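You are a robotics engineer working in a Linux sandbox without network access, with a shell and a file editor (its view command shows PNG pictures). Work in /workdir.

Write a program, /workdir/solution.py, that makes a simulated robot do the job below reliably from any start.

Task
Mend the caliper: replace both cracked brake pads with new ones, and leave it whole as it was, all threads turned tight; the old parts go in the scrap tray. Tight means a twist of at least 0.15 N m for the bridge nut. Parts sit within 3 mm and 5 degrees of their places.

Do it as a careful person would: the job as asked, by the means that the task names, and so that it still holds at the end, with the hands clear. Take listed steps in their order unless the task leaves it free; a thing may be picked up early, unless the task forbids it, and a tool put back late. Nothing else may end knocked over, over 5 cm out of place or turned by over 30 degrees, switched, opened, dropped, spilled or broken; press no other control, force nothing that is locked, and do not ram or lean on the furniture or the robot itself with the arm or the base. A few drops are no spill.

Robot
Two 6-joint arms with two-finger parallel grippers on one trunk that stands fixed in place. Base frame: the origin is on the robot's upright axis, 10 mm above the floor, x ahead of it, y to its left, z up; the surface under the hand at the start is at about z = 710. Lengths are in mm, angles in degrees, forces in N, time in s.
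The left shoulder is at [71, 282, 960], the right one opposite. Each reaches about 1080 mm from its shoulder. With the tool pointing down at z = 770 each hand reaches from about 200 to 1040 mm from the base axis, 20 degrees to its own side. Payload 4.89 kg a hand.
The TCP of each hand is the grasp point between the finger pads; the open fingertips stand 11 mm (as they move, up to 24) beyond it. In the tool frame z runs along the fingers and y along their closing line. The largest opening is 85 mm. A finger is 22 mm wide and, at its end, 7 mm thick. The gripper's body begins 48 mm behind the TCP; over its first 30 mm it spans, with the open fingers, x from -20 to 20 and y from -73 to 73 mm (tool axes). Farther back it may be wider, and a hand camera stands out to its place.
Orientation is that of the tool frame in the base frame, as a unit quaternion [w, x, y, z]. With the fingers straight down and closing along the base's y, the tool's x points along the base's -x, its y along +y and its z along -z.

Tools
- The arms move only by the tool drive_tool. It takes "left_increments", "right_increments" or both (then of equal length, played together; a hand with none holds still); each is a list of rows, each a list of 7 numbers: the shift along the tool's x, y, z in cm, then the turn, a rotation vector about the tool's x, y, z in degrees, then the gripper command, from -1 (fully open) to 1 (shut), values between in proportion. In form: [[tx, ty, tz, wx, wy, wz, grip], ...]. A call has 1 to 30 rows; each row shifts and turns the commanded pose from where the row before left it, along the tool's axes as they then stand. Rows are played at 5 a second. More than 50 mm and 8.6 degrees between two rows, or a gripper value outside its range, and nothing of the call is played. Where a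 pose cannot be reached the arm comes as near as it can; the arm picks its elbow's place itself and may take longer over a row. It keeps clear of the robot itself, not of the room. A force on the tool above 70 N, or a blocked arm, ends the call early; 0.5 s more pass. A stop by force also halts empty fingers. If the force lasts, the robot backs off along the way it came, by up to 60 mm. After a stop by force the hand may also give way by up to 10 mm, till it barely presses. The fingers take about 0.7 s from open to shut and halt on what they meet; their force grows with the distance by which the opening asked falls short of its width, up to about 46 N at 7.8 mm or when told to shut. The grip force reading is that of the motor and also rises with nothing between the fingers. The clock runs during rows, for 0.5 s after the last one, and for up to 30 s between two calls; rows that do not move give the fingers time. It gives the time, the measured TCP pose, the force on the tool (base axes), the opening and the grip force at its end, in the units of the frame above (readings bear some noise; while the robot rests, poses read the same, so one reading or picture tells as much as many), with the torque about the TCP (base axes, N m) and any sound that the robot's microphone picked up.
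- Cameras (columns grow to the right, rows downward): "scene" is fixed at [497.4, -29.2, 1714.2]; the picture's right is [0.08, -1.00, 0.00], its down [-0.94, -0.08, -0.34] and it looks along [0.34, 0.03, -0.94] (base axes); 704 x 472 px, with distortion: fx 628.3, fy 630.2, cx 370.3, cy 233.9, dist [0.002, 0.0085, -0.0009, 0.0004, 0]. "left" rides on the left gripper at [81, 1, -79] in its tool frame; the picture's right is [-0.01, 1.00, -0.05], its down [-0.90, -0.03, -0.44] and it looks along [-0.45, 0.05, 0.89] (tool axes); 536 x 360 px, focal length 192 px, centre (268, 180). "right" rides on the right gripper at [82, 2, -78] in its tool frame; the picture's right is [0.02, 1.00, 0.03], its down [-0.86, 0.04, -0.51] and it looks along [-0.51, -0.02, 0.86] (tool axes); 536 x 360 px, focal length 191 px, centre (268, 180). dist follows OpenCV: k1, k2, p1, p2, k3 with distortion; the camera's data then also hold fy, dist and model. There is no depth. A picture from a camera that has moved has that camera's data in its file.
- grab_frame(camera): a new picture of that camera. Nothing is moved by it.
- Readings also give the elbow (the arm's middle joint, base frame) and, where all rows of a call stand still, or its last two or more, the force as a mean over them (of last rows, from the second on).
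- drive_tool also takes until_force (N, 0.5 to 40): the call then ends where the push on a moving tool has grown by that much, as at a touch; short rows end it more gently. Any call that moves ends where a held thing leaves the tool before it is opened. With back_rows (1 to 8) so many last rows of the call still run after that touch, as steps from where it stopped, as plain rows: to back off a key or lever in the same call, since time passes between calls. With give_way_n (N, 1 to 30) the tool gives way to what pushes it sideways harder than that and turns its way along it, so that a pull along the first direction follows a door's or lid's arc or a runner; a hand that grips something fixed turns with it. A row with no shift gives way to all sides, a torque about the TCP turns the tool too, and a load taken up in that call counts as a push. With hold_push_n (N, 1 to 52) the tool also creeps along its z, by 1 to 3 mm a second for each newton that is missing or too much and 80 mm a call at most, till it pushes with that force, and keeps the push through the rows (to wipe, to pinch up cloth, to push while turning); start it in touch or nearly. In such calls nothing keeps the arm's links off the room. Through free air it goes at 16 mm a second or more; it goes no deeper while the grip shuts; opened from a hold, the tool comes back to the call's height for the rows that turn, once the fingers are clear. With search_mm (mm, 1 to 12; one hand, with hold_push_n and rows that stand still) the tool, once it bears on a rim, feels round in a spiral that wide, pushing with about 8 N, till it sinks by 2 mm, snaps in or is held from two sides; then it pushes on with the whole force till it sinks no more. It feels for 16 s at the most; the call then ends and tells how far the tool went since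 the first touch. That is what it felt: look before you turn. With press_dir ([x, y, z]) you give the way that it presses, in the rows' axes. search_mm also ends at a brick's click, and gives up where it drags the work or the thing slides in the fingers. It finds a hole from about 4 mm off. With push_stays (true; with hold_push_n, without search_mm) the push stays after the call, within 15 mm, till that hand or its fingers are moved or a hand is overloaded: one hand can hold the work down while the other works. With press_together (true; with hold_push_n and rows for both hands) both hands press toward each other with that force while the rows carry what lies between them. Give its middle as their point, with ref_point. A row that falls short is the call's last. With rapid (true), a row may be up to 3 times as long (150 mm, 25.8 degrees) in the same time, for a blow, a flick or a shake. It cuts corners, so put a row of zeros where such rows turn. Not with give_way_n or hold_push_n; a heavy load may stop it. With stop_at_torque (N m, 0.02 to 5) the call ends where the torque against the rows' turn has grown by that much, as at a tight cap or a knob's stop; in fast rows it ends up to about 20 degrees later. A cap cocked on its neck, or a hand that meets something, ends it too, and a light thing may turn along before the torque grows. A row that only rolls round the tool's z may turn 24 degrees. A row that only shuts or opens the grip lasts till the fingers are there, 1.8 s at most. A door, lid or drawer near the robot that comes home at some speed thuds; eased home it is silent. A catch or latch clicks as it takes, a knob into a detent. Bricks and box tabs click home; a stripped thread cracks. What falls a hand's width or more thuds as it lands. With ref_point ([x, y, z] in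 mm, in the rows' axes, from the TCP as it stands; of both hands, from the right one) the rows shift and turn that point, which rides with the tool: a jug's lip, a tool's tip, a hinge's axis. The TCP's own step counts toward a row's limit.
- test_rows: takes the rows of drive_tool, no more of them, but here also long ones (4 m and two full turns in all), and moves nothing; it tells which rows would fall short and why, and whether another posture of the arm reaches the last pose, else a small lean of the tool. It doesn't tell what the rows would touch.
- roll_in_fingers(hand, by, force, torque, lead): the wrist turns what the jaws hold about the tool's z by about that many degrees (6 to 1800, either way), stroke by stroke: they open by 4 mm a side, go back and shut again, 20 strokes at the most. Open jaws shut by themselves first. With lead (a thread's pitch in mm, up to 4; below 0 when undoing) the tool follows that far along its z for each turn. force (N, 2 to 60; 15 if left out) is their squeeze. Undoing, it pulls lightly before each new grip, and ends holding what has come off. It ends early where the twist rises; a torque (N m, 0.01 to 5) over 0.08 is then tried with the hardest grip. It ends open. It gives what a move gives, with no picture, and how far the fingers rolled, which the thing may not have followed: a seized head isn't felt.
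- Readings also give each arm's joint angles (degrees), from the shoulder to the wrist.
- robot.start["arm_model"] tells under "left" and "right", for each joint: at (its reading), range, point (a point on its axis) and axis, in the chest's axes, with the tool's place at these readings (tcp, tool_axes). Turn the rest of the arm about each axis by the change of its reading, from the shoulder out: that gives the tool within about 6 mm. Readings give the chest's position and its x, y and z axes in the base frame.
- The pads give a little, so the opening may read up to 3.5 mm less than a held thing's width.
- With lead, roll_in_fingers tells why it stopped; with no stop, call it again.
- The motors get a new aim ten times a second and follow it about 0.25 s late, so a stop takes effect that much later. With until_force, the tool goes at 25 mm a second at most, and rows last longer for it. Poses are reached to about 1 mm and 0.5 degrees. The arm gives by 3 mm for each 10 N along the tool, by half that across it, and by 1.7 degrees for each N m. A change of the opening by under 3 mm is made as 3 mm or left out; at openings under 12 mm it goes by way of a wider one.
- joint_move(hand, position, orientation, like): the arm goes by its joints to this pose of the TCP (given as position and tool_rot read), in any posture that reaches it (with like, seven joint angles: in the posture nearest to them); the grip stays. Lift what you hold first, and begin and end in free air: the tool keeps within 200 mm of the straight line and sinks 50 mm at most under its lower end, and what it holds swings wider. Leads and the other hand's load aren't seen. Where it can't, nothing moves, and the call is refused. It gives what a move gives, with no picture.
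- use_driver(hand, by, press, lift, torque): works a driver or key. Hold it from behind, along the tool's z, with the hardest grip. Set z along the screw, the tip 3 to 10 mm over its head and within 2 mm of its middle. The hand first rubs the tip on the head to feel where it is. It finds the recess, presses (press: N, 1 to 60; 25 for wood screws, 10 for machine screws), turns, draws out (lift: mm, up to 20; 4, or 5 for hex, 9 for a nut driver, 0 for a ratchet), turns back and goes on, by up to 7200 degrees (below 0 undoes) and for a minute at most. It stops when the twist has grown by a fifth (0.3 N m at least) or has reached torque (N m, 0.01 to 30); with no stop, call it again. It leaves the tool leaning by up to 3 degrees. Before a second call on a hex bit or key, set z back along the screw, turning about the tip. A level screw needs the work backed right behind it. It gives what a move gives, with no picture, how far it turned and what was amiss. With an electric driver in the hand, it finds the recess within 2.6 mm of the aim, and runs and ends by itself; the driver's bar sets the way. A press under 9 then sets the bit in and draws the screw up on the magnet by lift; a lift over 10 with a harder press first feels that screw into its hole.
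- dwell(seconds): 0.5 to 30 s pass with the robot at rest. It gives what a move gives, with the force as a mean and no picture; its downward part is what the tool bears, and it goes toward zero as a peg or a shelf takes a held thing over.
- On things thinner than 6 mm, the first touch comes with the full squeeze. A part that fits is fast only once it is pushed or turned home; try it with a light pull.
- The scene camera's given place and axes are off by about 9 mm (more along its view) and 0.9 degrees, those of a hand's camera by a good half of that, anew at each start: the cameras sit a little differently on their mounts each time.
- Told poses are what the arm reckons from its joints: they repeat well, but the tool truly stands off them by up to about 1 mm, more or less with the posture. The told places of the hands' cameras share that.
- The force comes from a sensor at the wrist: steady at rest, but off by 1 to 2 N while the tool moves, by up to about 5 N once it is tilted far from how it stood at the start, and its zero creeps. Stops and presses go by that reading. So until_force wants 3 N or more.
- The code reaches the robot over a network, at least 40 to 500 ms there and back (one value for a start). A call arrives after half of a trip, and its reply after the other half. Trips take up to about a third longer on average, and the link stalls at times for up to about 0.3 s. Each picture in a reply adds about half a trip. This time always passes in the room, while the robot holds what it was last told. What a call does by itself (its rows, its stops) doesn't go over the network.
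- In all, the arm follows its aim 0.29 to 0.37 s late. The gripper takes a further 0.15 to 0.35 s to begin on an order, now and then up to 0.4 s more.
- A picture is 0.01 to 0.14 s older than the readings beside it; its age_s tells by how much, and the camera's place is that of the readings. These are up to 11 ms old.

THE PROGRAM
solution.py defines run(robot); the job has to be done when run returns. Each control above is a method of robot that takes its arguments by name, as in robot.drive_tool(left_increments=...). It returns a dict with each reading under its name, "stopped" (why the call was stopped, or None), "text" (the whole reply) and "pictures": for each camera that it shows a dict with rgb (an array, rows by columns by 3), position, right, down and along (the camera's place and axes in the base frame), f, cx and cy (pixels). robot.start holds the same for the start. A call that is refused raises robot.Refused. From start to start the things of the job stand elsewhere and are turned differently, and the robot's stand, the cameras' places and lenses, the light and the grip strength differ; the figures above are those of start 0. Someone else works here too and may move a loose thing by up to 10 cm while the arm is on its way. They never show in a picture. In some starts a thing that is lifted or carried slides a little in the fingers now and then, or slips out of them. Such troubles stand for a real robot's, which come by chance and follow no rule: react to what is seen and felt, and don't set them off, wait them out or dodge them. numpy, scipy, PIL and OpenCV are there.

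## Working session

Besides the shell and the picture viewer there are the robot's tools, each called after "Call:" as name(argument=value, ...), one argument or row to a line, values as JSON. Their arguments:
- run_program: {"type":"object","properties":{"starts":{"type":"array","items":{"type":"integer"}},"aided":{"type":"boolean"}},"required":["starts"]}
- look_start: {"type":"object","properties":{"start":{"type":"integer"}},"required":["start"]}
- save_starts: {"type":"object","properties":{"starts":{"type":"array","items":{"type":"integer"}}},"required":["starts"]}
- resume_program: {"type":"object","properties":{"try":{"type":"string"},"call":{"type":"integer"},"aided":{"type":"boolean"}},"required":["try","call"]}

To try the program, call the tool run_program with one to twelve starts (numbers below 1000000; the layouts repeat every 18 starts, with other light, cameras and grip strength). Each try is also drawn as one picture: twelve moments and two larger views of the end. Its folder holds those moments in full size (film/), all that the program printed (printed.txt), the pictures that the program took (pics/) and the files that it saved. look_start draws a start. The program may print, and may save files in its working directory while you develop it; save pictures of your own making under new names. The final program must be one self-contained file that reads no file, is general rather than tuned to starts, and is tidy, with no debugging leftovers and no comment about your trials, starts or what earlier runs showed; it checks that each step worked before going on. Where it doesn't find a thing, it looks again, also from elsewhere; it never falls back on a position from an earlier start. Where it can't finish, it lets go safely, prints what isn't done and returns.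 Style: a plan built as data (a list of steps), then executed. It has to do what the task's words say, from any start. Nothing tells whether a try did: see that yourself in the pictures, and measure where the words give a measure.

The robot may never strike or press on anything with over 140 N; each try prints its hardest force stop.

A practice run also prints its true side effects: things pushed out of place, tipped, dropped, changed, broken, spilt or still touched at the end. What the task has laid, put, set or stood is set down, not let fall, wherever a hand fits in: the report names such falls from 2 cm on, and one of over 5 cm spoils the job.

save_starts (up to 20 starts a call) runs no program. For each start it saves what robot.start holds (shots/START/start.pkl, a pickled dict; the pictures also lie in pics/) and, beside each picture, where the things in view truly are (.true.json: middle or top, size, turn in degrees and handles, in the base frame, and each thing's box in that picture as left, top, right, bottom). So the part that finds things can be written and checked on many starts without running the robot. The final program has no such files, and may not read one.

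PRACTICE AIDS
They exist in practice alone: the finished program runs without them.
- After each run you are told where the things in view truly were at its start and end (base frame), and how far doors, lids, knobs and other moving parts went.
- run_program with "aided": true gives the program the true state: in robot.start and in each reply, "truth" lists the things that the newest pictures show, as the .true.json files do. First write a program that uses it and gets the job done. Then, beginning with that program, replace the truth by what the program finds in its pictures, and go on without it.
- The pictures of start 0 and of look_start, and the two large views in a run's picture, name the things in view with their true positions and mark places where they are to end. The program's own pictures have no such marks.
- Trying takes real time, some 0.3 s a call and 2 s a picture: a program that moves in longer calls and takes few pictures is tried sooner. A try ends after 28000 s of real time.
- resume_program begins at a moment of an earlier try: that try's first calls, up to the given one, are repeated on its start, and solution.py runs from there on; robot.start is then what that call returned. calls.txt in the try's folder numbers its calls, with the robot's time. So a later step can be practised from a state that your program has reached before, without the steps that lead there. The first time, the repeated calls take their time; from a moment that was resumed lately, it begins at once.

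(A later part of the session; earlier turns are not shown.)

Call:
run_program(
  starts=[224,225,226,227,228,229,230,231,232,233,234,235],
  aided=true,
)

```text
start 224: the program ran to its end; ended at 1207 s after 460 calls; force stops 0; side effects: none; picture: runs/046_start224/film.png
truly, at the start (base frame, mm): new brake pad middle [600.0, 275.0, 756.0], turned -81.0 degrees; new brake pad middle [583.0, 384.0, 756.0], turned -81.0 degrees; pad spring middle [689.0, 38.0, 789.0], turned -111.0 degrees; caliper bridge middle [689.0, 38.0, 798.0], turned -111.0 degrees; bridge nut middle [712.0, 101.0, 802.0], turned -111.0 degrees; bridge nut middle [665.0, -25.0, 802.0], turned -111.0 degrees; cracked brake pad middle [707.0, 31.0, 768.0], turned -111.0 degrees; cracked brake pad middle [670.0, 45.0, 768.0], turned 69.0 degrees; scrap tray top [638.0, -267.0, 718.0], turned -75.0 degrees; pad rack middle [592.0, 330.0, 726.0], turned -81.0 degrees; scrap tray middle [638.0, -267.0, 731.0], turned -75.0 degrees; socket wrench middle [839.0, -43.0, 777.0], turned -72.0 degrees; brake caliper middle [689.0, 38.0, 762.0], turned -111.0 degrees; wrench stand middle [839.0, -43.0, 726.0], turned -72.0 degrees
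truly, at the end (base frame, mm): new brake pad middle [669.0, 46.0, 768.0], turned 70.0 degrees; new brake pad middle [707.0, 30.0, 768.0], turned -110.0 degrees; pad spring middle [688.0, 39.0, 789.0], turned -110.0 degrees; caliper bridge middle [688.0, 38.0, 798.0], turned -110.0 degrees; bridge nut middle [711.0, 101.0, 802.0], turned 150.0 degrees; bridge nut middle [665.0, -25.0, 802.0], turned 154.0 degrees; cracked brake pad middle [655.0, -325.0, 726.0], turned -165.0 degrees; cracked brake pad middle [630.0, -233.0, 726.0], turned -165.0 degrees; scrap tray top [638.0, -267.0, 718.0], turned -75.0 degrees; pad rack middle [592.0, 330.0, 726.0], turned -81.0 degrees; scrap tray middle [638.0, -267.0, 731.0], turned -75.0 degrees
15#460 The caliper is mended.

start 225: the program ran to its end; ended at 1027 s after 475 calls; force stops 0; side effects: none; picture: runs/046_start225/film.png
truly, at the start (base frame, mm): new brake pad middle [768.0, 381.0, 756.0], turned -106.0 degrees; new brake pad middle [798.0, 487.0, 756.0], turned -106.0 degrees; pad spring middle [800.0, 70.0, 788.0], turned -82.0 degrees; caliper bridge middle [800.0, 70.0, 798.0], turned -82.0 degrees; bridge nut middle [791.0, 136.0, 801.0], turned -82.0 degrees; bridge nut middle [809.0, 3.0, 801.0], turned -82.0 degrees; cracked brake pad middle [819.0, 72.0, 767.0], turned -82.0 degrees; cracked brake pad middle [780.0, 67.0, 767.0], turned 98.0 degrees; scrap tray top [768.0, -273.0, 717.0], turned -78.0 degrees; socket wrench middle [894.0, -134.0, 776.0], turned -68.0 degrees; scrap tray middle [768.0, -273.0, 731.0], turned -78.0 degrees; wrench stand middle [894.0, -134.0, 725.0], turned -68.0 degrees; brake caliper middle [800.0, 70.0, 762.0], turned -82.0 degrees
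truly, at the end (base frame, mm): new brake pad middle [819.0, 73.0, 767.0], turned -83.0 degrees; new brake pad middle [780.0, 66.0, 767.0], turned 97.0 degrees; pad spring middle [799.0, 69.0, 788.0], turned -83.0 degrees; caliper bridge middle [799.0, 70.0, 798.0], turned -82.0 degrees; bridge nut middle [790.0, 136.0, 801.0], turned -35.0 degrees; bridge nut middle [808.0, 3.0, 801.0], turned -98.0 degrees; cracked brake pad middle [780.0, -321.0, 726.0], turned -169.0 degrees; cracked brake pad middle [761.0, -238.0, 726.0], turned -167.0 degrees; scrap tray top [767.0, -270.0, 717.0], turned -78.0 degrees; pad rack middle [783.0, 434.0, 725.0], turned -106.0 degrees
15#475 The caliper is mended.

start 226: the program ran to its end; ended at 1027 s after 492 calls; force stops 0; side effects: none; picture: runs/046_start226/film.png
truly, at the start (base frame, mm): new brake pad middle [707.0, 383.0, 767.0], turned -54.0 degrees; new brake pad middle [644.0, 469.0, 767.0], turned -54.0 degrees; pad spring middle [784.0, 177.0, 798.0], turned -97.0 degrees; caliper bridge middle [784.0, 177.0, 807.0], turned -97.0 degrees; bridge nut middle [791.0, 241.0, 810.0], turned -97.0 degrees; bridge nut middle [776.0, 113.0, 810.0], turned -97.0 degrees; cracked brake pad middle [803.0, 175.0, 778.0], turned -97.0 degrees; cracked brake pad middle [764.0, 180.0, 778.0], turned 83.0 degrees; scrap tray top [799.0, -186.0, 730.0], turned -95.0 degrees; pad rack middle [676.0, 426.0, 737.0], turned -54.0 degrees; socket wrench middle [826.0, -5.0, 787.0], turned -66.0 degrees; scrap tray middle [799.0, -186.0, 744.0], turned -95.0 degrees; brake caliper middle [784.0, 177.0, 772.0], turned -97.0 degrees; leaflet middle [984.0, 328.0, 852.0], turned -85.0 degrees
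truly, at the end (base frame, mm): new brake pad middle [765.0, 180.0, 778.0], turned 83.0 degrees; new brake pad middle [802.0, 174.0, 778.0], turned -97.0 degrees; pad spring middle [784.0, 178.0, 798.0], turned -97.0 degrees; caliper bridge middle [785.0, 178.0, 807.0], turned -97.0 degrees; bridge nut middle [792.0, 241.0, 810.0], turned -70.0 degrees; bridge nut middle [776.0, 113.0, 810.0], turned -65.0 degrees; cracked brake pad middle [804.0, -128.0, 738.0], turned -6.0 degrees; cracked brake pad middle [794.0, -240.0, 738.0], turned 175.0 degrees; scrap tray top [799.0, -186.0, 730.0], turned -95.0 degrees
15#492 The caliper is mended.

start 227: the program ran to its end; ended at 1481 s after 540 calls; force stops 0; side effects: none; picture: runs/046_start227/film.png
truly, at the start (base frame, mm): new brake pad middle [841.0, 312.0, 766.0], turned -33.0 degrees; new brake pad middle [753.0, 370.0, 766.0], turned -33.0 degrees; pad spring middle [801.0, 23.0, 797.0], turned -79.0 degrees; caliper bridge middle [801.0, 23.0, 806.0], turned -79.0 degrees; bridge nut middle [788.0, 86.0, 809.0], turned -79.0 degrees; bridge nut middle [814.0, -39.0, 809.0], turned -79.0 degrees; cracked brake pad middle [820.0, 27.0, 777.0], turned -79.0 degrees; cracked brake pad middle [782.0, 20.0, 777.0], turned 101.0 degrees; scrap tray top [757.0, -306.0, 729.0], turned -104.0 degrees; scrap tray middle [757.0, -306.0, 743.0], turned -104.0 degrees; socket wrench middle [893.0, -168.0, 786.0], turned -53.0 degrees; pad rack middle [797.0, 341.0, 737.0], turned -33.0 degrees; brake caliper middle [801.0, 23.0, 772.0], turned -79.0 degrees; wrench stand middle [893.0, -168.0, 737.0], turned -53.0 degrees
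truly, at the end (base frame, mm): new brake pad middle [783.0, 20.0, 777.0], turned 102.0 degrees; new brake pad middle [820.0, 26.0, 777.0], turned -79.0 degrees; pad spring middle [801.0, 24.0, 797.0], turned -79.0 degrees; caliper bridge middle [801.0, 24.0, 806.0], turned -79.0 degrees; bridge nut middle [789.0, 86.0, 809.0], turned 170.0 degrees; bridge nut middle [813.0, -39.0, 809.0], turned -2.0 degrees; cracked brake pad middle [745.0, -356.0, 737.0], turned 167.0 degrees; cracked brake pad middle [770.0, -251.0, 737.0], turned -13.0 degrees; scrap tray top [757.0, -306.0, 729.0], turned -104.0 degrees
9#299 SLIP
9#315 the fingers meet something beside the spring
10#351 SLIP
15#540 The caliper is mended.

start 228: the program ran to its end; ended at 955 s after 438 calls; force stops 0; side effects: none; picture: runs/046_start228/film.png
truly, at the start (base frame, mm): new brake pad middle [635.0, 253.0, 754.0], turned 95.0 degrees; new brake pad middle [624.0, 366.0, 754.0], turned 95.0 degrees; pad spring middle [773.0, -12.0, 787.0], turned -81.0 degrees; caliper bridge middle [773.0, -12.0, 797.0], turned -81.0 degrees; bridge nut middle [763.0, 56.0, 800.0], turned -81.0 degrees; bridge nut middle [783.0, -80.0, 800.0], turned -81.0 degrees; cracked brake pad middle [793.0, -9.0, 766.0], turned -81.0 degrees; cracked brake pad middle [753.0, -15.0, 766.0], turned 99.0 degrees; scrap tray top [685.0, -351.0, 714.0], turned -83.0 degrees; scrap tray middle [685.0, -351.0, 728.0], turned -83.0 degrees; pad rack middle [629.0, 309.0, 722.0], turned -85.0 degrees; socket wrench middle [868.0, -289.0, 775.0], turned -124.0 degrees; brake caliper middle [773.0, -12.0, 760.0], turned -81.0 degrees; wrench stand middle [868.0, -289.0, 723.0], turned -124.0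 degrees
truly, at the end (base frame, mm): new brake pad middle [753.0, -15.0, 766.0], turned 99.0 degrees; new brake pad middle [793.0, -9.0, 766.0], turned -81.0 degrees; pad spring middle [773.0, -12.0, 787.0], turned -81.0 degrees; caliper bridge middle [773.0, -12.0, 796.0], turned -81.0 degrees; bridge nut middle [763.0, 56.0, 800.0], turned -99.0 degrees; bridge nut middle [783.0, -80.0, 800.0], turned -160.0 degrees; cracked brake pad middle [694.0, -403.0, 723.0], turned -174.0 degrees; cracked brake pad middle [684.0, -317.0, 723.0], turned -173.0 degrees; scrap tray top [685.0, -351.0, 714.0], turned -83.0 degrees; scrap tray middle [685.0, -351.0, 728.0], turned -83.0 degrees; pad rack middle [629.0, 309.0, 722.0], turned -85.0 degrees
15#438 The caliper is mended.

start 229: the program ran to its end; ended at 1665 s after 405 calls; force stops 0; side effects: none; picture: runs/046_start229/film.png
truly, at the start (base frame, mm): new brake pad middle [643.0, 454.0, 755.0], turned 119.0 degrees; new brake pad middle [588.0, 552.0, 755.0], turned 119.0 degrees; pad spring middle [714.0, 147.0, 788.0], turned -81.0 degrees; caliper bridge middle [714.0, 147.0, 798.0], turned -81.0 degrees; bridge nut middle [703.0, 214.0, 801.0], turned -81.0 degrees; bridge nut middle [725.0, 79.0, 801.0], turned -81.0 degrees; cracked brake pad middle [734.0, 150.0, 767.0], turned -81.0 degrees; cracked brake pad middle [694.0, 143.0, 767.0], turned 99.0 degrees; scrap tray top [710.0, -171.0, 716.0], turned -79.0 degrees; scrap tray middle [710.0, -171.0, 731.0], turned -79.0 degrees; pad rack middle [615.0, 502.0, 724.0], turned -61.0 degrees; brake caliper middle [714.0, 147.0, 761.0], turned -81.0 degrees; leaflet middle [909.0, 306.0, 842.0], turned -81.0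 degrees; socket wrench middle [912.0, 15.0, 776.0], turned -129.0 degrees
truly, at the end (base frame, mm): new brake pad middle [643.0, 454.0, 755.0], turned 119.0 degrees; new brake pad middle [588.0, 552.0, 755.0], turned 119.0 degrees; pad spring middle [561.0, 141.0, 718.0], turned -81.0 degrees; caliper bridge middle [561.0, 141.0, 727.0], turned -81.0 degrees; bridge nut middle [601.0, 301.0, 717.0], turned 40.0 degrees; bridge nut middle [702.0, -20.0, 717.0], turned 100.0 degrees; cracked brake pad middle [734.0, 150.0, 767.0], turned -81.0 degrees; cracked brake pad middle [694.0, 143.0, 767.0], turned 99.0 degrees; scrap tray top [710.0, -171.0, 716.0], turned -79.0 degrees; pad rack middle [615.0, 502.0, 724.0], turned -61.0 degrees
4#203 the spring is not found
4#236 the spring is not found
4#269 the spring is not found
4#302 the spring is not found
4#335 the spring is not found
4#368 the spring is not found
4#401 the spring is not found
4#405 Not done: take off the spring;

start 230: the program ran to its end; ended at 1036 s after 456 calls; force stops 0; side effects: none; picture: runs/046_start230/film.png
truly, at the start (base frame, mm): new brake pad middle [767.0, 377.0, 760.0], turned 102.0 degrees; new brake pad middle [745.0, 482.0, 760.0], turned 102.0 degrees; pad spring middle [695.0, 160.0, 792.0], turned -96.0 degrees; caliper bridge middle [695.0, 160.0, 801.0], turned -96.0 degrees; bridge nut middle [702.0, 224.0, 804.0], turned -96.0 degrees; bridge nut middle [688.0, 95.0, 804.0], turned -96.0 degrees; cracked brake pad middle [715.0, 158.0, 771.0], turned -96.0 degrees; cracked brake pad middle [676.0, 162.0, 771.0], turned 84.0 degrees; scrap tray top [668.0, -170.0, 723.0], turned -88.0 degrees; scrap tray middle [668.0, -170.0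, 736.0], turned -88.0 degrees; socket wrench middle [896.0, -82.0, 780.0], turned -31.0 degrees; pad rack middle [755.0, 431.0, 730.0], turned -78.0 degrees; brake caliper middle [695.0, 160.0, 766.0], turned -96.0 degrees; wrench stand middle [896.0, -82.0, 731.0], turned -31.0 degrees
truly, at the end (base frame, mm): new brake pad middle [677.0, 161.0, 771.0], turned 83.0 degrees; new brake pad middle [714.0, 157.0, 771.0], turned -97.0 degrees; pad spring middle [695.0, 160.0, 792.0], turned -97.0 degrees; caliper bridge middle [696.0, 160.0, 801.0], turned -97.0 degrees; bridge nut middle [702.0, 224.0, 804.0], turned -108.0 degrees; bridge nut middle [688.0, 95.0, 804.0], turned -119.0 degrees; cracked brake pad middle [673.0, -226.0, 731.0], turned -179.0 degrees; cracked brake pad middle [671.0, -136.0, 731.0], turned -179.0 degrees; scrap tray top [668.0, -170.0, 723.0], turned -88.0 degrees; pad rack middle [755.0, 431.0, 730.0], turned -78.0 degrees
15#456 The caliper is mended.

start 231: the program ran to its end; ended at 963 s after 455 calls; force stops 0; side effects: none; picture: runs/046_start231/film.png
truly, at the start (base frame, mm): new brake pad middle [678.0, 467.0, 759.0], turned -88.0 degrees; new brake pad middle [675.0, 572.0, 759.0], turned -88.0 degrees; pad spring middle [848.0, 187.0, 790.0], turned -77.0 degrees; caliper bridge middle [848.0, 187.0, 799.0], turned -77.0 degrees; bridge nut middle [834.0, 249.0, 802.0], turned -77.0 degrees; cracked brake pad middle [866.0, 191.0, 770.0], turned -77.0 degrees; cracked brake pad middle [829.0, 183.0, 770.0], turned 103.0 degrees; scrap tray top [816.0, -104.0, 723.0], turned -69.0 degrees; scrap tray middle [816.0, -104.0, 738.0], turned -69.0 degrees; pad rack middle [676.0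, 520.0, 730.0], turned -88.0 degrees; socket wrench middle [959.0, -32.0, 779.0], turned -116.0 degrees
truly, at the end (base frame, mm): new brake pad middle [867.0, 191.0, 770.0], turned -77.0 degrees; new brake pad middle [830.0, 183.0, 770.0], turned 103.0 degrees; pad spring middle [848.0, 188.0, 790.0], turned -78.0 degrees; caliper bridge middle [848.0, 187.0, 799.0], turned -78.0 degrees; bridge nut middle [862.0, 125.0, 802.0], turned -73.0 degrees; cracked brake pad middle [837.0, -150.0, 731.0], turned -159.0 degrees; cracked brake pad middle [805.0, -71.0, 731.0], turned -159.0 degrees; scrap tray top [815.0, -99.0, 723.0], turned -69.0 degrees; pad rack middle [676.0, 520.0, 730.0], turned -88.0 degrees
7#250 SLIP
15#455 The caliper is mended.

start 232: the program ran to its end; ended at 1006 s after 435 calls; force stops 0; side effects: none; picture: runs/046_start232/film.png
truly, at the start (base frame, mm): new brake pad middle [548.0, 319.0, 754.0], turned -121.0 degrees; new brake pad middle [603.0, 409.0, 754.0], turned -121.0 degrees; pad spring middle [732.0, 132.0, 785.0], turned -79.0 degrees; caliper bridge middle [732.0, 132.0, 794.0], turned -79.0 degrees; bridge nut middle [719.0, 195.0, 797.0], turned -79.0 degrees; bridge nut middle [744.0, 69.0, 797.0], turned -79.0 degrees; cracked brake pad middle [750.0, 135.0, 765.0], turned -79.0 degrees; cracked brake pad middle [713.0, 128.0, 765.0], turned 101.0 degrees; scrap tray top [742.0, -229.0, 717.0], turned -79.0 degrees; pad rack middle [575.0, 364.0, 724.0], turned -121.0 degrees; socket wrench middle [741.0, -42.0, 774.0], turned -76.0 degrees; wrench stand middle [741.0, -42.0, 725.0], turned -76.0 degrees; scrap tray middle [742.0, -229.0, 731.0], turned -79.0 degrees; brake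 caliper middle [732.0, 132.0, 759.0], turned -79.0 degrees
truly, at the end (base frame, mm): new brake pad middle [752.0, 135.0, 765.0], turned -79.0 degrees; new brake pad middle [715.0, 127.0, 765.0], turned 101.0 degrees; pad spring middle [733.0, 131.0, 785.0], turned -79.0 degrees; caliper bridge middle [733.0, 131.0, 794.0], turned -79.0 degrees; bridge nut middle [720.0, 194.0, 797.0], turned 129.0 degrees; bridge nut middle [744.0, 68.0, 797.0], turned 125.0 degrees; cracked brake pad middle [731.0, -175.0, 725.0], turned 11.0 degrees; cracked brake pad middle [755.0, -289.0, 725.0], turned -170.0 degrees; scrap tray top [742.0, -230.0, 717.0], turned -79.0 degrees; pad rack middle [575.0, 364.0, 725.0], turned -121.0 degrees
15#435 The caliper is mended.

start 233: the program ran to its end; ended at 1099 s after 464 calls; force stops 0; side effects: none; picture: runs/046_start233/film.png
truly, at the start (base frame, mm): new brake pad middle [665.0, 389.0, 765.0], turned -116.0 degrees; new brake pad middle [712.0, 487.0, 765.0], turned -116.0 degrees; pad spring middle [775.0, 102.0, 797.0], turned -79.0 degrees; caliper bridge middle [775.0, 102.0, 806.0], turned -79.0 degrees; bridge nut middle [763.0, 167.0, 810.0], turned -79.0 degrees; bridge nut middle [788.0, 37.0, 810.0], turned -79.0 degrees; cracked brake pad middle [795.0, 106.0, 777.0], turned -79.0 degrees; cracked brake pad middle [756.0, 98.0, 777.0], turned 101.0 degrees; scrap tray top [776.0, -240.0, 727.0], turned -98.0 degrees; scrap tray middle [776.0, -240.0, 741.0], turned -98.0 degrees; pad rack middle [689.0, 438.0, 735.0], turned -116.0 degrees; brake caliper middle [775.0, 102.0, 771.0], turned -79.0 degrees
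truly, at the end (base frame, mm): new brake pad middle [795.0, 105.0, 777.0], turned -79.0 degrees; new brake pad middle [756.0, 97.0, 777.0], turned 101.0 degrees; pad spring middle [776.0, 102.0, 797.0], turned -79.0 degrees; caliper bridge middle [776.0, 102.0, 806.0], turned -79.0 degrees; bridge nut middle [763.0, 166.0, 810.0], turned -103.0 degrees; bridge nut middle [788.0, 37.0, 810.0], turned -115.0 degrees; cracked brake pad middle [770.0, -282.0, 736.0], turned 173.0 degrees; cracked brake pad middle [782.0, -205.0, 736.0], turned 173.0 degrees; scrap tray top [777.0, -234.0, 727.0], turned -98.0 degrees; pad rack middle [689.0, 438.0, 735.0], turned -116.0 degrees
15#464 The caliper is mended.

start 234: the program ran to its end; ended at 1077 s after 450 calls; force stops 0; side effects: none; picture: runs/046_start234/film.png
truly, at the start (base frame, mm): new brake pad middle [869.0, 220.0, 750.0], turned -74.0 degrees; new brake pad middle [840.0, 320.0, 750.0], turned -74.0 degrees; pad spring middle [823.0, 26.0, 781.0], turned -85.0 degrees; caliper bridge middle [823.0, 26.0, 790.0], turned -85.0 degrees; bridge nut middle [818.0, 89.0, 793.0], turned -85.0 degrees; bridge nut middle [829.0, -37.0, 793.0], turned -85.0 degrees; cracked brake pad middle [842.0, 28.0, 761.0], turned -85.0 degrees; cracked brake pad middle [805.0, 25.0, 761.0], turned 95.0 degrees; scrap tray top [749.0, -273.0, 714.0], turned -109.0 degrees; scrap tray middle [749.0, -273.0, 727.0], turned -109.0 degrees; socket wrench middle [913.0, -163.0, 770.0], turned -39.0 degrees; wrench stand middle [913.0, -163.0, 722.0], turned -39.0 degrees; pad rack middle [854.0, 270.0, 721.0], turned -74.0 degrees
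truly, at the end (base frame, mm): new brake pad middle [805.0, 25.0, 761.0], turned 95.0 degrees; new brake pad middle [843.0, 28.0, 761.0], turned -85.0 degrees; pad spring middle [824.0, 26.0, 781.0], turned -85.0 degrees; caliper bridge middle [825.0, 28.0, 790.0], turned -85.0 degrees; bridge nut middle [819.0, 90.0, 793.0], turned 149.0 degrees; bridge nut middle [829.0, -36.0, 793.0], turned 94.0 degrees; cracked brake pad middle [767.0, -221.0, 722.0], turned -19.0 degrees; cracked brake pad middle [743.0, -298.0, 722.0], turned -19.0 degrees; scrap tray top [749.0, -274.0, 714.0], turned -109.0 degrees
15#450 The caliper is mended.

start 235: the program ran to its end; ended at 1000 s after 457 calls; force stops 0; side effects: none; picture: runs/046_start235/film.png
truly, at the start (base frame, mm): new brake pad middle [751.0, 340.0, 768.0], turned 69.0 degrees; new brake pad middle [789.0, 439.0, 768.0], turned 69.0 degrees; pad spring middle [818.0, 73.0, 800.0], turned -88.0 degrees; caliper bridge middle [818.0, 73.0, 809.0], turned -88.0 degrees; bridge nut middle [815.0, 137.0, 812.0], turned -88.0 degrees; bridge nut middle [820.0, 8.0, 812.0], turned -88.0 degrees; cracked brake pad middle [837.0, 73.0, 780.0], turned -88.0 degrees; cracked brake pad middle [798.0, 72.0, 780.0], turned 92.0 degrees; scrap tray top [783.0, -253.0, 731.0], turned -97.0 degrees; pad rack middle [770.0, 391.0, 739.0], turned -111.0 degrees; brake caliper middle [818.0, 73.0, 774.0], turned -88.0 degrees; scrap tray middle [783.0, -253.0, 744.0], turned -97.0 degrees
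truly, at the end (base frame, mm): new brake pad middle [836.0, 73.0, 780.0], turned -88.0 degrees; new brake pad middle [798.0, 72.0, 780.0], turned 92.0 degrees; pad spring middle [817.0, 73.0, 800.0], turned -88.0 degrees; caliper bridge middle [818.0, 72.0, 809.0], turned -88.0 degrees; bridge nut middle [815.0, 137.0, 812.0], turned -104.0 degrees; bridge nut middle [819.0, 8.0, 812.0], turned -104.0 degrees; cracked brake pad middle [775.0, -305.0, 739.0], turned 174.0 degrees; cracked brake pad middle [788.0, -214.0, 739.0], turned 173.0 degrees; scrap tray top [783.0, -253.0, 731.0], turned -97.0 degrees; pad rack middle [770.0, 391.0, 739.0], turned -111.0 degrees
15#457 The caliper is mended.
```

```bash
cd /workdir && cat src/60_job.py src/70_plan.py
```

```text
# --------------------------------------------------------------------------------------
# The skills that the plan is made of
# --------------------------------------------------------------------------------------


class Job:
    HEADROOM = 128  # above the bench top, for a hand that travels
    CARRY_HEIGHT, CARRY_PACE = 12, 15
    TIGHT, TIGHT_AIM = 0.2, 0.3
    TRAY_LEAN, WALL_GAP = 42, 6
    NEARLY_DOWN = 4.5
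    ROLLS = (0, 15, 30, 38, 60, 90, 120, 150)  # how far a fallen part may be rolled over as it is put down
    TUG = 3  # a lift that tells whether a nut is off its thread
    PEEK = 17  # a lift that leaves the bridge on its studs
    LOOKOUTS = ((690, 1030), (600, 1100), (760, 1060))  # x and z of the tool, for views of the whole bench

    def __init__(self, robot):
        self.hands = [Hand(robot, "left", 1), Hand(robot, "right", -1)]
        self.hand = self.hands[0]
        self.bench = Bench()
        self.held = None
        self.grasp = self.first_grasp = None  # as last seen, and as it was taken
        self.aim = None  # the tool pose at which a part was last to be taken or put
        self.mishaps = []  # such poses that did not work out

    # Moving about

    def use(self, hand):
        """Makes this the working hand and takes the other out of its way."""
        for other in self.hands:
            if other is not hand and length(between(other.pose, other.rest)) > 10:
                self.hand = other
                self.travel(other.rest)
        self.hand = hand

    def load(self, hand, tool, part=None, grasp=None):
        """Points on the hand, its wrist and the part in it."""
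        held = [part.body.at(tool @ inverse(grasp.tool))] if part else []
        return np.vstack([body.wire for body in (*hand.bodies(tool, grasp.width if part else 20), *held)])

    def aloft(self, hand, tool, part=None, grasp=None):
        """The tool's pose, raised until its load clears all that is on the bench."""
        ceiling = (self.bench.height or Bench.MIDDLE[2] + 25) + self.HEADROOM
        return raised(tool, max(0, ceiling - self.load(hand, tool, part, grasp)[:, 2].min()))

    def travel(self, tool):
        hand = self.hand
        hand.move(*[self.aloft(hand, end, self.held, self.grasp) for end in (hand.pose, tool)], tool)

    def rises(self, *tools):
        """How far the tool has to be raised from each pose for its load to clear what is below."""
        relief = ndimage.maximum_filter(self.bench.relief(self.held), 7)
        loads = (self.load(self.hand, tool, self.held, self.grasp) for tool in tools)
        return np.array([np.max(self.bench.under(relief, load) - load[:, 2]) for load in loads])

    def carry(self, tool):
        """Takes the held part over that pose, slowly and low, so that a slip does little harm."""
        hand = self.hand
        route = [hand.pose, *hand.route(hand.pose, tool, self.CARRY_PACE)]
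        levels = np.array([pose[2, 3] for pose in route])
        least = levels + self.rises(*route) + self.CARRY_HEIGHT
        least[0] = max(least[0], levels[0])
        rows = np.arange(len(route))
        heights = np.max(least - self.CARRY_PACE * abs(rows - rows[:, None]), axis=1)
        first, *rest = map(raised, route, heights - levels)
        hand.follow(hand.route(hand.pose, first, self.CARRY_PACE) + rest)

    def look_at(self, point, tool, distance=130, slant=0.15):
        """Takes the camera over a point, with the tool turned as given but leaning out if need be."""
        hand = self.hand
        outward = np.cross(point - hand.base, UP)
        sight = hand.camera[:3, 3] + distance * np.array([-slant, 0, 1])
        for lean in range(0, 50, 3):
            pose = frame(turn=lean * outward / length(outward)) @ tool
            pose[:3, 3] += point - apply(pose, sight)
            pose = self.aloft(hand, raised(pose, max(0, point[2] + 45 - pose[2, 3])), self.held, self.grasp)
            if hand.stretch(pose) < hand.MAX_STRETCH - 4 and self.bench.is_over_clutter(self.load(hand, pose)):
                break
        excess = hand.roll(pose) - np.clip(hand.roll(pose), -hand.MAX_ROLL, hand.MAX_ROLL)
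        self.travel(pose @ upright(0, 0, 0, excess))
        return hand.look()

    def open_wide(self):
        """Has the next move take the fingers out of the camera's way, unless they hold something."""
        if not self.holding():
            self.hand.opening = Hand.FULL_OPENING

    # Finding things

    def overview(self, hand, x=690, height=1030):
        self.use(hand)
        self.open_wide()
        pictures = []
        for y in (420, 120):
            self.travel(frame((x, hand.side * y, height)) @ DOWN)
            pictures.append(hand.picture())
        return pictures

    def spot_caliper(self, views):
        """The caliper's rough place, from the red patch of its housing."""
        body = Body(HOUSING, frame(Bench.MIDDLE))
        grid = level_grid(body.middle, Bench.HALF_SPANS, Bench.CELL)
        yes, no = coverage(views, View.is_red, grid)
        red = yes / np.maximum(yes + no, 1)
        for guess in footprint_matches(body, grid, red, 1 - red, 3):
            guess.pose = upright(*guess.pose[:3, 3], wrapped(yaw_of(guess.pose) + 90, 180) - 90)
            fit = Fit(guess, [view.red_patch(guess) for view in views], (15, 15, 8, 0, 0, 10, 0.03),
                      reaches=(12, 8, 5, 3), mount=Hand.MOUNT_ERROR)
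            if fit.score > 0.3:
                return Body(CALIPER, fit.body.pose, fit.body.size)
        return None

    def assemble(self, caliper):
        """Notes the caliper's place, with its old parts in their seats."""
        self.bench.caliper.body = caliper
        for part in self.bench.things.values():
            if part.name in SEATS and part.kind is not KINDS["new pad"]:
                part.body = Body(part.kind.shape, self.bench.seat(part), caliper.size)
                part.support = self.bench.caliper

    def feel_height(self):
        """How much higher the bridge is to the touch than it looks."""
        hand, bridge = self.hand, self.bench.things["bridge"].body
        tool = frame((*bridge.middle[:2], bridge.points[:, 2].max() + tip_reach(0) + 8)) @ DOWN
        if not hand.reaches(self.aloft(hand, tool)):
            return 0
        hand.opening = 0
        self.travel(tool)
        gap = hand.feel(-13 * UP, 4, pace=1)
        hand.move(self.aloft(hand, tool))
        return 8 - gap

    def calibrate(self, pictures):
        """Finds how the working hand's camera sits, and the caliper's place, from views all round it."""
        hand, bench = self.hand, self.bench
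        for yaw, lean, distance in ((-90, 0, 160), (0, -12, 210), (0, 22, 160), (90, 0, 160), (150, 0, 160)):
            turn = upright(0, 0, 0, yaw_of(bench.caliper.body.pose) + 90 - hand.side * yaw)
            self.look_at(bench.caliper.body.world(70 * UP), turn @ DOWN @ frame(turn=(0, lean, 0)), distance)
            pictures = [*pictures, hand.last_picture]
        for shape, reaches in ((HOUSING, (60, 50, 40, 30, 25, 20)), (HOUSING, (20, 15, 10, 8, 6, 4)),
                               (CALIPER, Fit.NEAR), (CALIPER, Fit.NEAR)):
            views = [hand.view_of(picture) for picture in pictures]
            body = Body(shape, bench.caliper.body.pose, bench.caliper.body.size)
            fit = Fit(body, [view.red_patch(body) if shape is HOUSING else view for view in views],
                      (9, 9, 9, 0, 0, 3, 0.03), bench.around(bench.caliper, body), reaches, hand.MOUNT_ERROR)
            hand.remount(fit.mount)
            self.assemble(Body(CALIPER, fit.body.pose, fit.body.size))
        if fit.score < 0.75:
            raise Trouble("the caliper is not seen clearly")

        rise = self.feel_height()
        hand.remount(inverse(hand.camera) @ raised(hand.camera, -rise))
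        self.assemble(fit.body.at(raised(fit.body.pose, rise)))
        in_tool = [View(picture, hand.camera, [], None) for picture in pictures]
        fingers = Fit(Body(OPEN_FINGERS, np.eye(4)), in_tool, (1, 1, 0.3))
        if fingers.score > 0.8:
            hand.camera = frame(fingers.body.pose[:3, 3] * (-1, -1, 0)) @ hand.camera

        views, caliper = [hand.view_of(picture) for picture in pictures], bench.caliper.body
        hand.palette = [np.median(chroma(np.vstack([view.colours_of(material, caliper) for view in views])), 0)
                        for material in ("plate", "background")]
        bench.height = caliper.pose[2, 3]
        return [hand.view_of(picture) for picture in pictures]

    def survey(self):
        bench, high, views = self.bench, [], []
        for hand in self.hands[::-1]:
            pictures = []
            for x, height in self.LOOKOUTS:
                pictures += self.overview(hand, x, height)
                caliper = bench.caliper.body if high else self.spot_caliper([*map(hand.view_of, pictures)])
                if caliper:
                    break
            else:
                raise Trouble("the caliper is not found")
            self.assemble(caliper)
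            views += self.calibrate(pictures)
            high += map(hand.view_of, pictures)
        if not self.find_supplies(high):
            high = [hand.view_of(picture) for hand in self.hands for picture in self.overview(hand, *self.LOOKOUTS[2])]
            if not self.find_supplies(high):
                raise Trouble("the tray or the new pads are not found")
        bench.chart(views)

    def find_supplies(self, views):
        """Finds the tray, and the rack with the new pads; returns whether all of them were seen."""
        bench, size = self.bench, self.bench.caliper.body.size
        pads = [bench.things[name] for name in ("far new pad", "near new pad")]
        bench.rack.body, bench.tray.body = Body(RACK, np.eye(4), size), Body(TRAY, np.eye(4))
        for pad, x in zip(pads, (-56, 56)):
            pad.body, pad.support = Body(PAD, frame((x, 5.8, RACK_FLOOR) * size), size), bench.rack
        return (bench.search(bench.tray, views, (8, 8, 0.1, 0, 0, 10, 0.03, 0.04, 0.04))
                and bench.search(bench.rack, views)
                and all(bench.match(pad, [pad.body, pad.body.turned(180 * UP)], views, (2, 2, 0.2, 0, 0, 2))
                        or bench.search(pad, views) for pad in pads))

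    def inspect(self, spot):
        """Views of a spot from three sides."""
        if not self.holding():
            self.use(min(self.hands, key=lambda hand: length(spot - hand.base) - 60 * (hand is self.hand)))
        self.open_wide()
        heading = self.hand.heading(frame(spot) @ DOWN)
        return [self.look_at(spot, upright(0, 0, 0, heading + yaw) @ DOWN, 180, 0.5) for yaw in (-120, 0, 120)]

    def likely_spots(self, thing):
        """Where to look for a thing: where it was last, where the bench top has changed, and in the nearest holder."""
        bench, last = self.bench, thing.body.middle
        yield np.r_[last[:2], min(last[2], bench.under(bench.relief(thing), last) + 10)]
        hands = [self.hand] if self.holding() else sorted(self.hands, key=lambda hand: hand is not self.hand)
        views = [hand.view_of(picture) for hand in hands for picture in self.overview(hand)]
        yield from bench.strays(thing, views)[:4]
        yield min((holder.body.middle for holder in bench.holders), key=lambda place: length(place - last))

    def seek(self, thing):
        """Looks for a thing until it is seen beyond doubt, or else takes the best of the sightings."""
        bench, sightings = self.bench, []
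        for spot in self.likely_spots(thing):
            views = self.inspect(spot)
            if thing in bench.holders:
                if bench.track(thing, views) or bench.search(thing, views):
                    return
                continue
            for _ in range(2):
                doubt, body = bench.hunt(thing, views, spot)
                misses = sum(length(aim[:3, 3] - body.middle) < 60 for aim in self.mishaps)
                rank = doubt + 0.06 * max(0, misses - 1)
                if rank < bench.LITTLE_DOUBT:
                    return bench.note(thing, body, views)
                if doubt < bench.MOST_DOUBT:
                    sightings.append((rank, body, views))
        if not sightings:
            raise Trouble(f"the {thing.name} is not found")
        bench.note(thing, *min(sightings, key=cost_of)[1:])

    def find(self, thing, view):
        """Finds a thing in this view or, failing that, in further ones."""
        bench = self.bench
        if thing.support:
            self.find(thing.support, view)
        if not (bench.track(thing, [view]) or bench.search(thing, [view], least=0.8)):
            self.seek(thing)

    # Choosing how to grip

    def effort(self, hand, part, pose, grasp, limit=np.inf):
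        """How awkward it is to hold a part at this pose in this way; inf if it cannot be done within the limit."""
        tool = pose @ grasp.tool
        cost = tilt_of(tool @ DOWN) / 2
        if cost > limit or not hand.reaches(tool):
            return np.inf
        above = self.aloft(hand, tool, part, grasp)
        cost += max(0, hand.stretch(above) - 770) / 3 + abs(hand.roll(tool)) / 40
        cost += sum(5 + tilt_of(tool @ DOWN) for aim in self.mishaps if length(between(aim, tool)) < 18)
        bodies = [*hand.bodies(tool, grasp.opening), hand.bodies(tool, grasp.width)[0]]
        gap = min(body.points[:, 2].min() for body in bodies) - self.bench.height
        if cost > limit or gap < -3 or not hand.reaches(above):
            return np.inf
        gap = min(gap, *(self.bench.clearance(body, part) for body in bodies))
        return cost + max(0, 12 - gap) + 15 * max(0, 1 - gap) if gap > -3 else np.inf

    def best_goal(self, hand, part, grasp, goals, limit=np.inf):
        """The cheapest of the goals (cost, pose), which come sorted, for a part held in this way."""
        best = np.inf, None
        for cost, pose in goals:
            if cost >= limit:
                break
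            cost += self.effort(hand, part, pose, grasp, limit - cost)
            if cost < limit:
                limit, best = cost, (cost, pose)
        return best

    def best_grip(self, part, pose, goals, anyhow=False):
        """The hand and grasp that take a part from this pose to one of the goals, if there are any."""
        limit, best = np.inf, None
        for grasps in (part.usual_grasps, part.spare_grasps):
            picks = [(self.effort(hand, part, pose, grasp) + grasp.cost + 3 * (hand is not self.hand), hand, grasp)
                     for hand, grasp in itertools.product(self.hands, grasps())]
            for cost, hand, grasp in sorted(picks, key=cost_of):
                if cost < limit:
                    cost += self.best_goal(hand, part, grasp, goals, limit - cost)[0]
                if cost < limit:
                    limit, best = cost, (hand, grasp)
            if best or not anyhow or self.bench.in_seat(part):
                break
< truncated lines 286-382 >
...nd.grip(self.grasp.opening)
        self.held = None

    def lower(self, part, height):
        """Lowers the held part, edging away from what it rubs on; returns how far short of that height it rests."""
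        hand, unloaded = self.hand, self.hand.read("ft_force")
        for _ in range(4):
            height -= hand.feel(-(height + 6) * UP, 4)
            self.check_hold(part)
            rub = (hand.read("ft_force") - unloaded) * (1, 1, 0)
            if height < self.NEARLY_DOWN or length(rub) < 1.3:
                break
            hand.drive([between(hand.pose, frame(0.8 * rub / length(rub)) @ hand.pose)])
        return height

    def on_stud(self):
        """Whether the held nut resists a small shift to either side, rather than following it."""
        hand, readings = self.hand, []
        for shift in (1.5, -3, 1.5):
            hand.drive([(0, shift, 0, 0, 0, 0)] + [STILL] * 2)
            readings.append([hand.read("position"), -hand.read("ft_force")] @ hand.pose[:3, 1])
        way, push = readings[0] - readings[1]
        return push > 3 * way

    def set_down(self, part, goal, support=None, shifts=((0, 0),)):
        """Lowers the held part onto a pose on its support, trying each shift of the tool until it rests there."""
        hand = self.hand
        anchor = support.body.pose if support else None
        self.aim = goal @ self.grasp.tool
        self.carry(self.aim)
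        for x, y in shifts:
            view, pose = hand.look(), goal
            self.check_grasp(view)
            if support:
                if not self.bench.track(support, [view]):
                    self.find(support, view)
                    raise Trouble(f"the {support.name} was not seen where it had been")
                pose = support.body.pose @ inverse(anchor) @ goal
            tool = pose @ self.grasp.tool @ frame((x, y, 0))
            height = max(0, *self.rises(tool)) + 5
            hand.move(raised(tool, height))
            short = self.lower(part, height)
            if short < self.NEARLY_DOWN and (part.kind.shape is not NUT or not support or self.on_stud()):
                part.support = support
                return
            hand.feel((height + 4 - short) * UP, 30, 4)
        raise Trouble(f"the {part.name} does not go down into its place")

    def release(self, part):
        """Lets go of the part, backs off and sees where it lies."""
        self.let_go()
        self.hand.move(frame(35 * way_out(self.hand.pose)) @ self.hand.pose)
        if tilt_of(part.body.pose) < 10:
            part.body = part.body.settled()
            self.find(part, self.hand.look())
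        else:
            self.seek(part)

    def pick_up(self, part, goals, anyhow):
        """Gets the part into the air; returns the goal to go for."""
        if not self.holding():
            self.take(part, goals, anyhow)
            self.lift(part)
        goal = self.best_goal(self.hand, part, self.grasp, goals)[1]
        if goal is None:
            raise Trouble(f"no place for the {part.name} is within reach")
        return goal

    def access(self, part, pose):
        """How awkward it is to come aslant from the top of a part that lies on its side at this pose."""
        slant = frame(part.body.at(pose).middle + 25 * (UP + pose[:3, 2]), 45 * np.cross(UP, pose[:3, 2]))
        tools = [slant @ upright(0, 0, 0, yaw_of(pose) + 90 * s) @ DOWN for s in SIGNS]
        grasps = [Grasp(inverse(pose) @ tool, Hand.FULL_OPENING, Hand.FULL_OPENING) for tool in tools]
        return min(self.effort(hand, part, pose, grasp) for hand in self.hands for grasp in grasps)

    def parking_goals(self, part, suits):
        """Poses, with their costs, in which to put a part down at a place that suits it.

        A part that cannot be held upright is rolled over as little as may be. If it will not
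        right itself from there, it is to lie so that the next grip can stand it up.
        """
        bench, goals = self.bench, []
        places = itertools.islice((place for place in bench.parking_places(part) if suits(place[1])),
                                  15 if part.kind.shape is NUT else 60)
        rolls = self.ROLLS if tilt_of(part.body.pose) > Bench.UPRIGHT else (0,)
        for (cost, place), turn, sign in itertools.product(places, symmetries(min(180, part.kind.symmetry)), SIGNS):
            poses = {roll: part.body.at(place @ turn @ frame(turn=(sign * roll, 0, 0))).resting_on(bench.height).pose
                     for roll in rolls if roll or sign > 0}
            lying = 300 + 2 * min(self.access(part, poses[90]), 200) if 90 in poses else 0
            goals += [(cost + (1.7 * roll if roll <= part.kind.rights_from else lying + 2 * abs(roll - 90)), pose)
                      for roll, pose in poses.items()]
        return sorted(goals, key=cost_of)

    def park(self, part, suits=lambda pose: True):
        self.set_down(part, self.pick_up(part, self.parking_goals(part, suits), anyhow=True))
        self.release(part)

    def fetch(self, part, goals, anyhow=False):
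        """Picks the part up, by way of the bench if it has to change hands or to be stood up first."""
        for _ in range(4):
            if (self.best_goal(self.hand, part, self.grasp, goals)[0] < np.inf if self.holding()
                    else self.best_grip(part, part.body.pose, goals, anyhow)):
                return self.pick_up(part, goals, anyhow)
            self.park(part, lambda pose: self.best_grip(part, pose, goals))
        raise Trouble(f"the {part.name} cannot be gripped as it has to be")

    # Threads

    def regrip(self, nut, direction):
        """Opens, winds the wrist to the start of a stroke in that direction and shuts on the flats again."""
        hand = self.hand
        self.let_go()
        back = -direction * 60 * ((hand.MAX_ROLL + direction * hand.roll(hand.pose)) // 60)
        floor = self.bench.seat(nut)[2, 3]
        hand.pose = raised(hand.pose, hand.read("position")[2] - hand.pose[2, 3])
        rise = max(nut.body.pose[2, 3] + 2, floor + 5.2) + tip_reach(self.grasp.width) - hand.pose[2, 3]
        count = int(abs(back) // 24) + 1
        hand.drive([(0, 0, -rise, 0, 0, 0)] + [(0, 0, 0, 0, 0, -back / count)] * count + [STILL] * 2)
        unloaded = hand.read("ft_force")[2], hand.read("moment")[2]
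        if abs(hand.grip(0) - self.grasp.width) > 2.5:
            raise Trouble(f"the fingers have lost the {nut.name}")
        nut.body = nut.body.at(nut.body.pose @ upright(0, 0, 0, back))
        self.held = nut
        self.grasp = self.first_grasp = replace(self.grasp, tool=inverse(nut.body.pose) @ hand.pose)
        return unloaded

    def turn(self, nut, angle, pace=23.5, push=0, **options):
        """Turns the held nut (anticlockwise from above is positive), following its thread."""
        hand, count = self.hand, int(abs(angle) // pace) + 1
        step = np.array([0, 0, PITCH * nut.body.size[2] / 360, 0, 0, 1]) * -angle / count
        start = hand.pose
        finished = hand.drive([step + (0, 0, push, 0, 0, 0)] + [step] * (count - 1), **options)
        hand.pose = nudged(start, step * count * (hand.roll(hand.pose) - hand.roll(start)) / angle)
        self.check_hold(nut)
        return finished

    def unscrew(self, nut):
        hand = self.hand
        for _ in range(11):
            force, _ = self.regrip(nut, 1)
            self.turn(nut, hand.MAX_ROLL - 1 - hand.roll(hand.pose))
            hand.drive([(0, 0, -self.TUG, 0, 0, 0)] + [STILL] * 3)
            if force - hand.read("ft_force")[2] < 2.5 and self.holding():
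                return
            hand.drive([(0, 0, self.TUG, 0, 0, 0)])
        self.let_go()
        raise Trouble(f"the {nut.name} does not come off its thread")

    def snug(self, nut):
        """Turns the nut on in short steps; returns the highest twist that it withstood."""
        hand, peak = self.hand, 0
        _, moment = self.regrip(nut, -1)
        width = hand.read("width")
        for _ in range(8):
            self.turn(nut, -10)
            peak = max(peak, hand.read("moment")[2] - moment)
            if peak > self.TIGHT_AIM or hand.read("width") > width + 0.9:
                break
        return peak

    # The plan's steps

    def set_aside(self, part):
        if self.holding() or part.support or tilt_of(part.body.pose) > Bench.UPRIGHT:
            self.park(part)

    def lay_down(self, pad):
        """Lowers a pad that stands aslant in the tray, by the finger that is under it."""
        hand, bench, self.held = self.hand, self.bench, None
        for opening in range(15, 86, 10):
            hand.grip(opening)
        hand.move(hand.pose @ frame(-25 * UP))
        foot = np.array([0, -14.2, 2]) * pad.body.size
        flat = pad.body.pose @ frame(foot, (90 - self.TRAY_LEAN, 0, 0)) @ frame(-foot)
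        guesses = [pad.body.at(flat @ frame(-slide * UP)) for slide in (9, 0, 18, 27)]
        pad.body = guesses[0]
        view = self.look_at(bench.tray.body.middle, DOWN, 200)
        bench.track(bench.tray, [view])
        if not bench.match(pad, guesses, [view], (8, 1, 8, 1, 8, 1), reaches=Fit.FAR):
            raise Trouble(f"the {pad.name} is not seen in the tray")

    def scrap_places(self, pad):
        """Poses in a free half of the tray: flat, or at a slant from which the pad can be laid down."""
        bench, tray = self.bench, self.bench.tray.body
        taken = [tray.local(part.body.middle)[0] for part in bench.things.values()
                 if part.support is bench.tray and part is not pad]
        goals = []
        for half, turn in itertools.product([-np.sign(taken[0])] if taken else SIGNS, symmetries(180)):
            pose = tray.pose @ frame((half * 45 * tray.size[0], 0, 0), (0, 0, 90)) @ turn
            for foot, roll in ((45, self.TRAY_LEAN), (37, 90), (-37, -90)):
                body = pad.body.at(pose @ frame((0, foot, 0), (roll, 0, 0))).resting_on(tray.pose[2, 3] + TRAY_FLOOR)
                inward = max(0, abs(tray.local(body.points)[:, 0]).max() + self.WALL_GAP - TRAY_WALL_X)
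                goals.append((0, frame(-half * inward * tray.pose[:3, 0]) @ body.pose))
        return goals

    def scrap(self, pad):
        bench = self.bench
        if self.holding() or not bench.in_tray(pad):
            goal = self.fetch(pad, self.scrap_places(pad), anyhow=True)
            self.set_down(pad, goal, bench.tray, [(0, 0), (0, 4), (0, -4)])
            by_its_faces = abs(self.grasp.tool[1, 1]) > 0.9
            (self.lay_down if by_its_faces else self.release)(pad)
        if not bench.in_tray(pad):
            raise Trouble(f"the {pad.name} is not in the tray")

    def fit(self, part):
        bench = self.bench
        if self.holding():  # it did not go in as it is held, so it is taken afresh
            self.park(part)
        if not bench.in_seat(part):
            goals = [(0, bench.seat(part))]
            if part.kind.shape is NUT:
                goals = [(0, bench.seat(part, THREAD_LENGTH) @ turn) for turn in symmetries(part.kind.symmetry)]
            shifts = [(0, 0), (0, 0), (1, 0), (-1, 0), (0, 1), (0, -1), (2, 0), (-2, 0)]
            self.set_down(part, self.fetch(part, goals), bench.caliper, shifts)
            self.release(part)
        if not bench.in_seat(part):
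            raise Trouble(f"the {part.name} does not sit in its place")

    def tighten(self, nut):
        self.fit(nut)
        self.take(nut, [(0, nut.body.pose)])
        hand, floor = self.hand, self.bench.seat(nut)[2, 3]
        for _ in range(14):
            self.regrip(nut, -1)
            pace = 23.5 if nut.body.pose[2, 3] > floor + 2.8 else 11
            free = self.turn(nut, 1 - hand.MAX_ROLL - hand.roll(hand.pose), pace, push=0.8, stop_at_torque=0.15)
            torque = 0 if free else self.snug(nut)
            if torque > self.TIGHT:
                break
        else:
            self.let_go()
            raise Trouble(f"the {nut.name} does not get tight")
        self.release(nut)
        if length(self.bench.misfit(nut)[:3]) > 2.5:
            raise Trouble(f"the {nut.name} is not down on the bridge")
        print(f"  the {nut.name} is tight at {torque:.2f} N m")

    def withdraw(self):
        self.use(self.hands[0])
        self.travel(self.hand.rest)

    def recover(self, part=None):
        """Gets the working hand up and clear after a mishap, and sees where the part is now."""
        hand = self.hand
        if self.aim is not None:
            self.mishaps.append(self.aim)
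        if not self.holding():
            hand.grip(max(hand.opening, hand.read("width") + 8))
        hand.feel(25 * (UP if self.held else way_out(hand.pose)), 30, 5)
        hand.move(self.aloft(hand, hand.pose, self.held, self.grasp))
        if part and not self.holding():
            self.seek(part)

    def unload(self):
        """Lowers the held part onto whatever is below and lets go of it."""
        self.hand.feel(-250 * UP, 5)
        self.let_go()


# --------------------------------------------------------------------------------------
# The plan
# --------------------------------------------------------------------------------------

RETRIES = 6
PLAN = [
    ("find the caliper, the new pads and the tray", Job.survey, None),
    ("take off the left nut", Job.set_aside, "left nut"),
    ("take off the right nut", Job.set_aside, "right nut"),
    ("take off the bridge", Job.set_aside, "bridge"),
    ("take off the spring", Job.set_aside, "spring"),
    ("scrap the near cracked pad", Job.scrap, "near old pad"),
    ("scrap the far cracked pad", Job.scrap, "far old pad"),
    ("fit the far new pad", Job.fit, "far new pad"),
    ("fit the near new pad", Job.fit, "near new pad"),
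    ("fit the spring", Job.fit, "spring"),
    ("fit the bridge", Job.fit, "bridge"),
    ("put on the left nut", Job.fit, "left nut"),
    ("tighten the left nut", Job.tighten, "left nut"),
    ("put on the right nut", Job.fit, "right nut"),
    ("tighten the right nut", Job.tighten, "right nut"),
    ("take the hands clear", Job.withdraw, None),
]


def attempt(action, *arguments):
    """Runs an action; returns whether it went through."""
    try:
        action(*arguments)
    except Trouble as trouble:
        print(f"  {trouble}")
        return False
    return True


def execute(job, step):
    title, skill, name = step
    parts = [job.bench.things[name]] if name else []
    print(title)
    return attempt(skill, job, *parts) or any(
        attempt(job.recover, *parts) and attempt(skill, job, *parts) for _ in range(RETRIES))


def run(robot):
    job = Job(robot)
    for number, step in enumerate(PLAN):
        if not execute(job, step):
            if job.holding() and not attempt(job.park, job.held) and job.holding():
                attempt(job.unload)
            attempt(job.recover)
            attempt(job.withdraw)
            print("Not done: " + "; ".join(title for title, _, _ in PLAN[number:-1]))
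            return
    print("The caliper is mended.")
```

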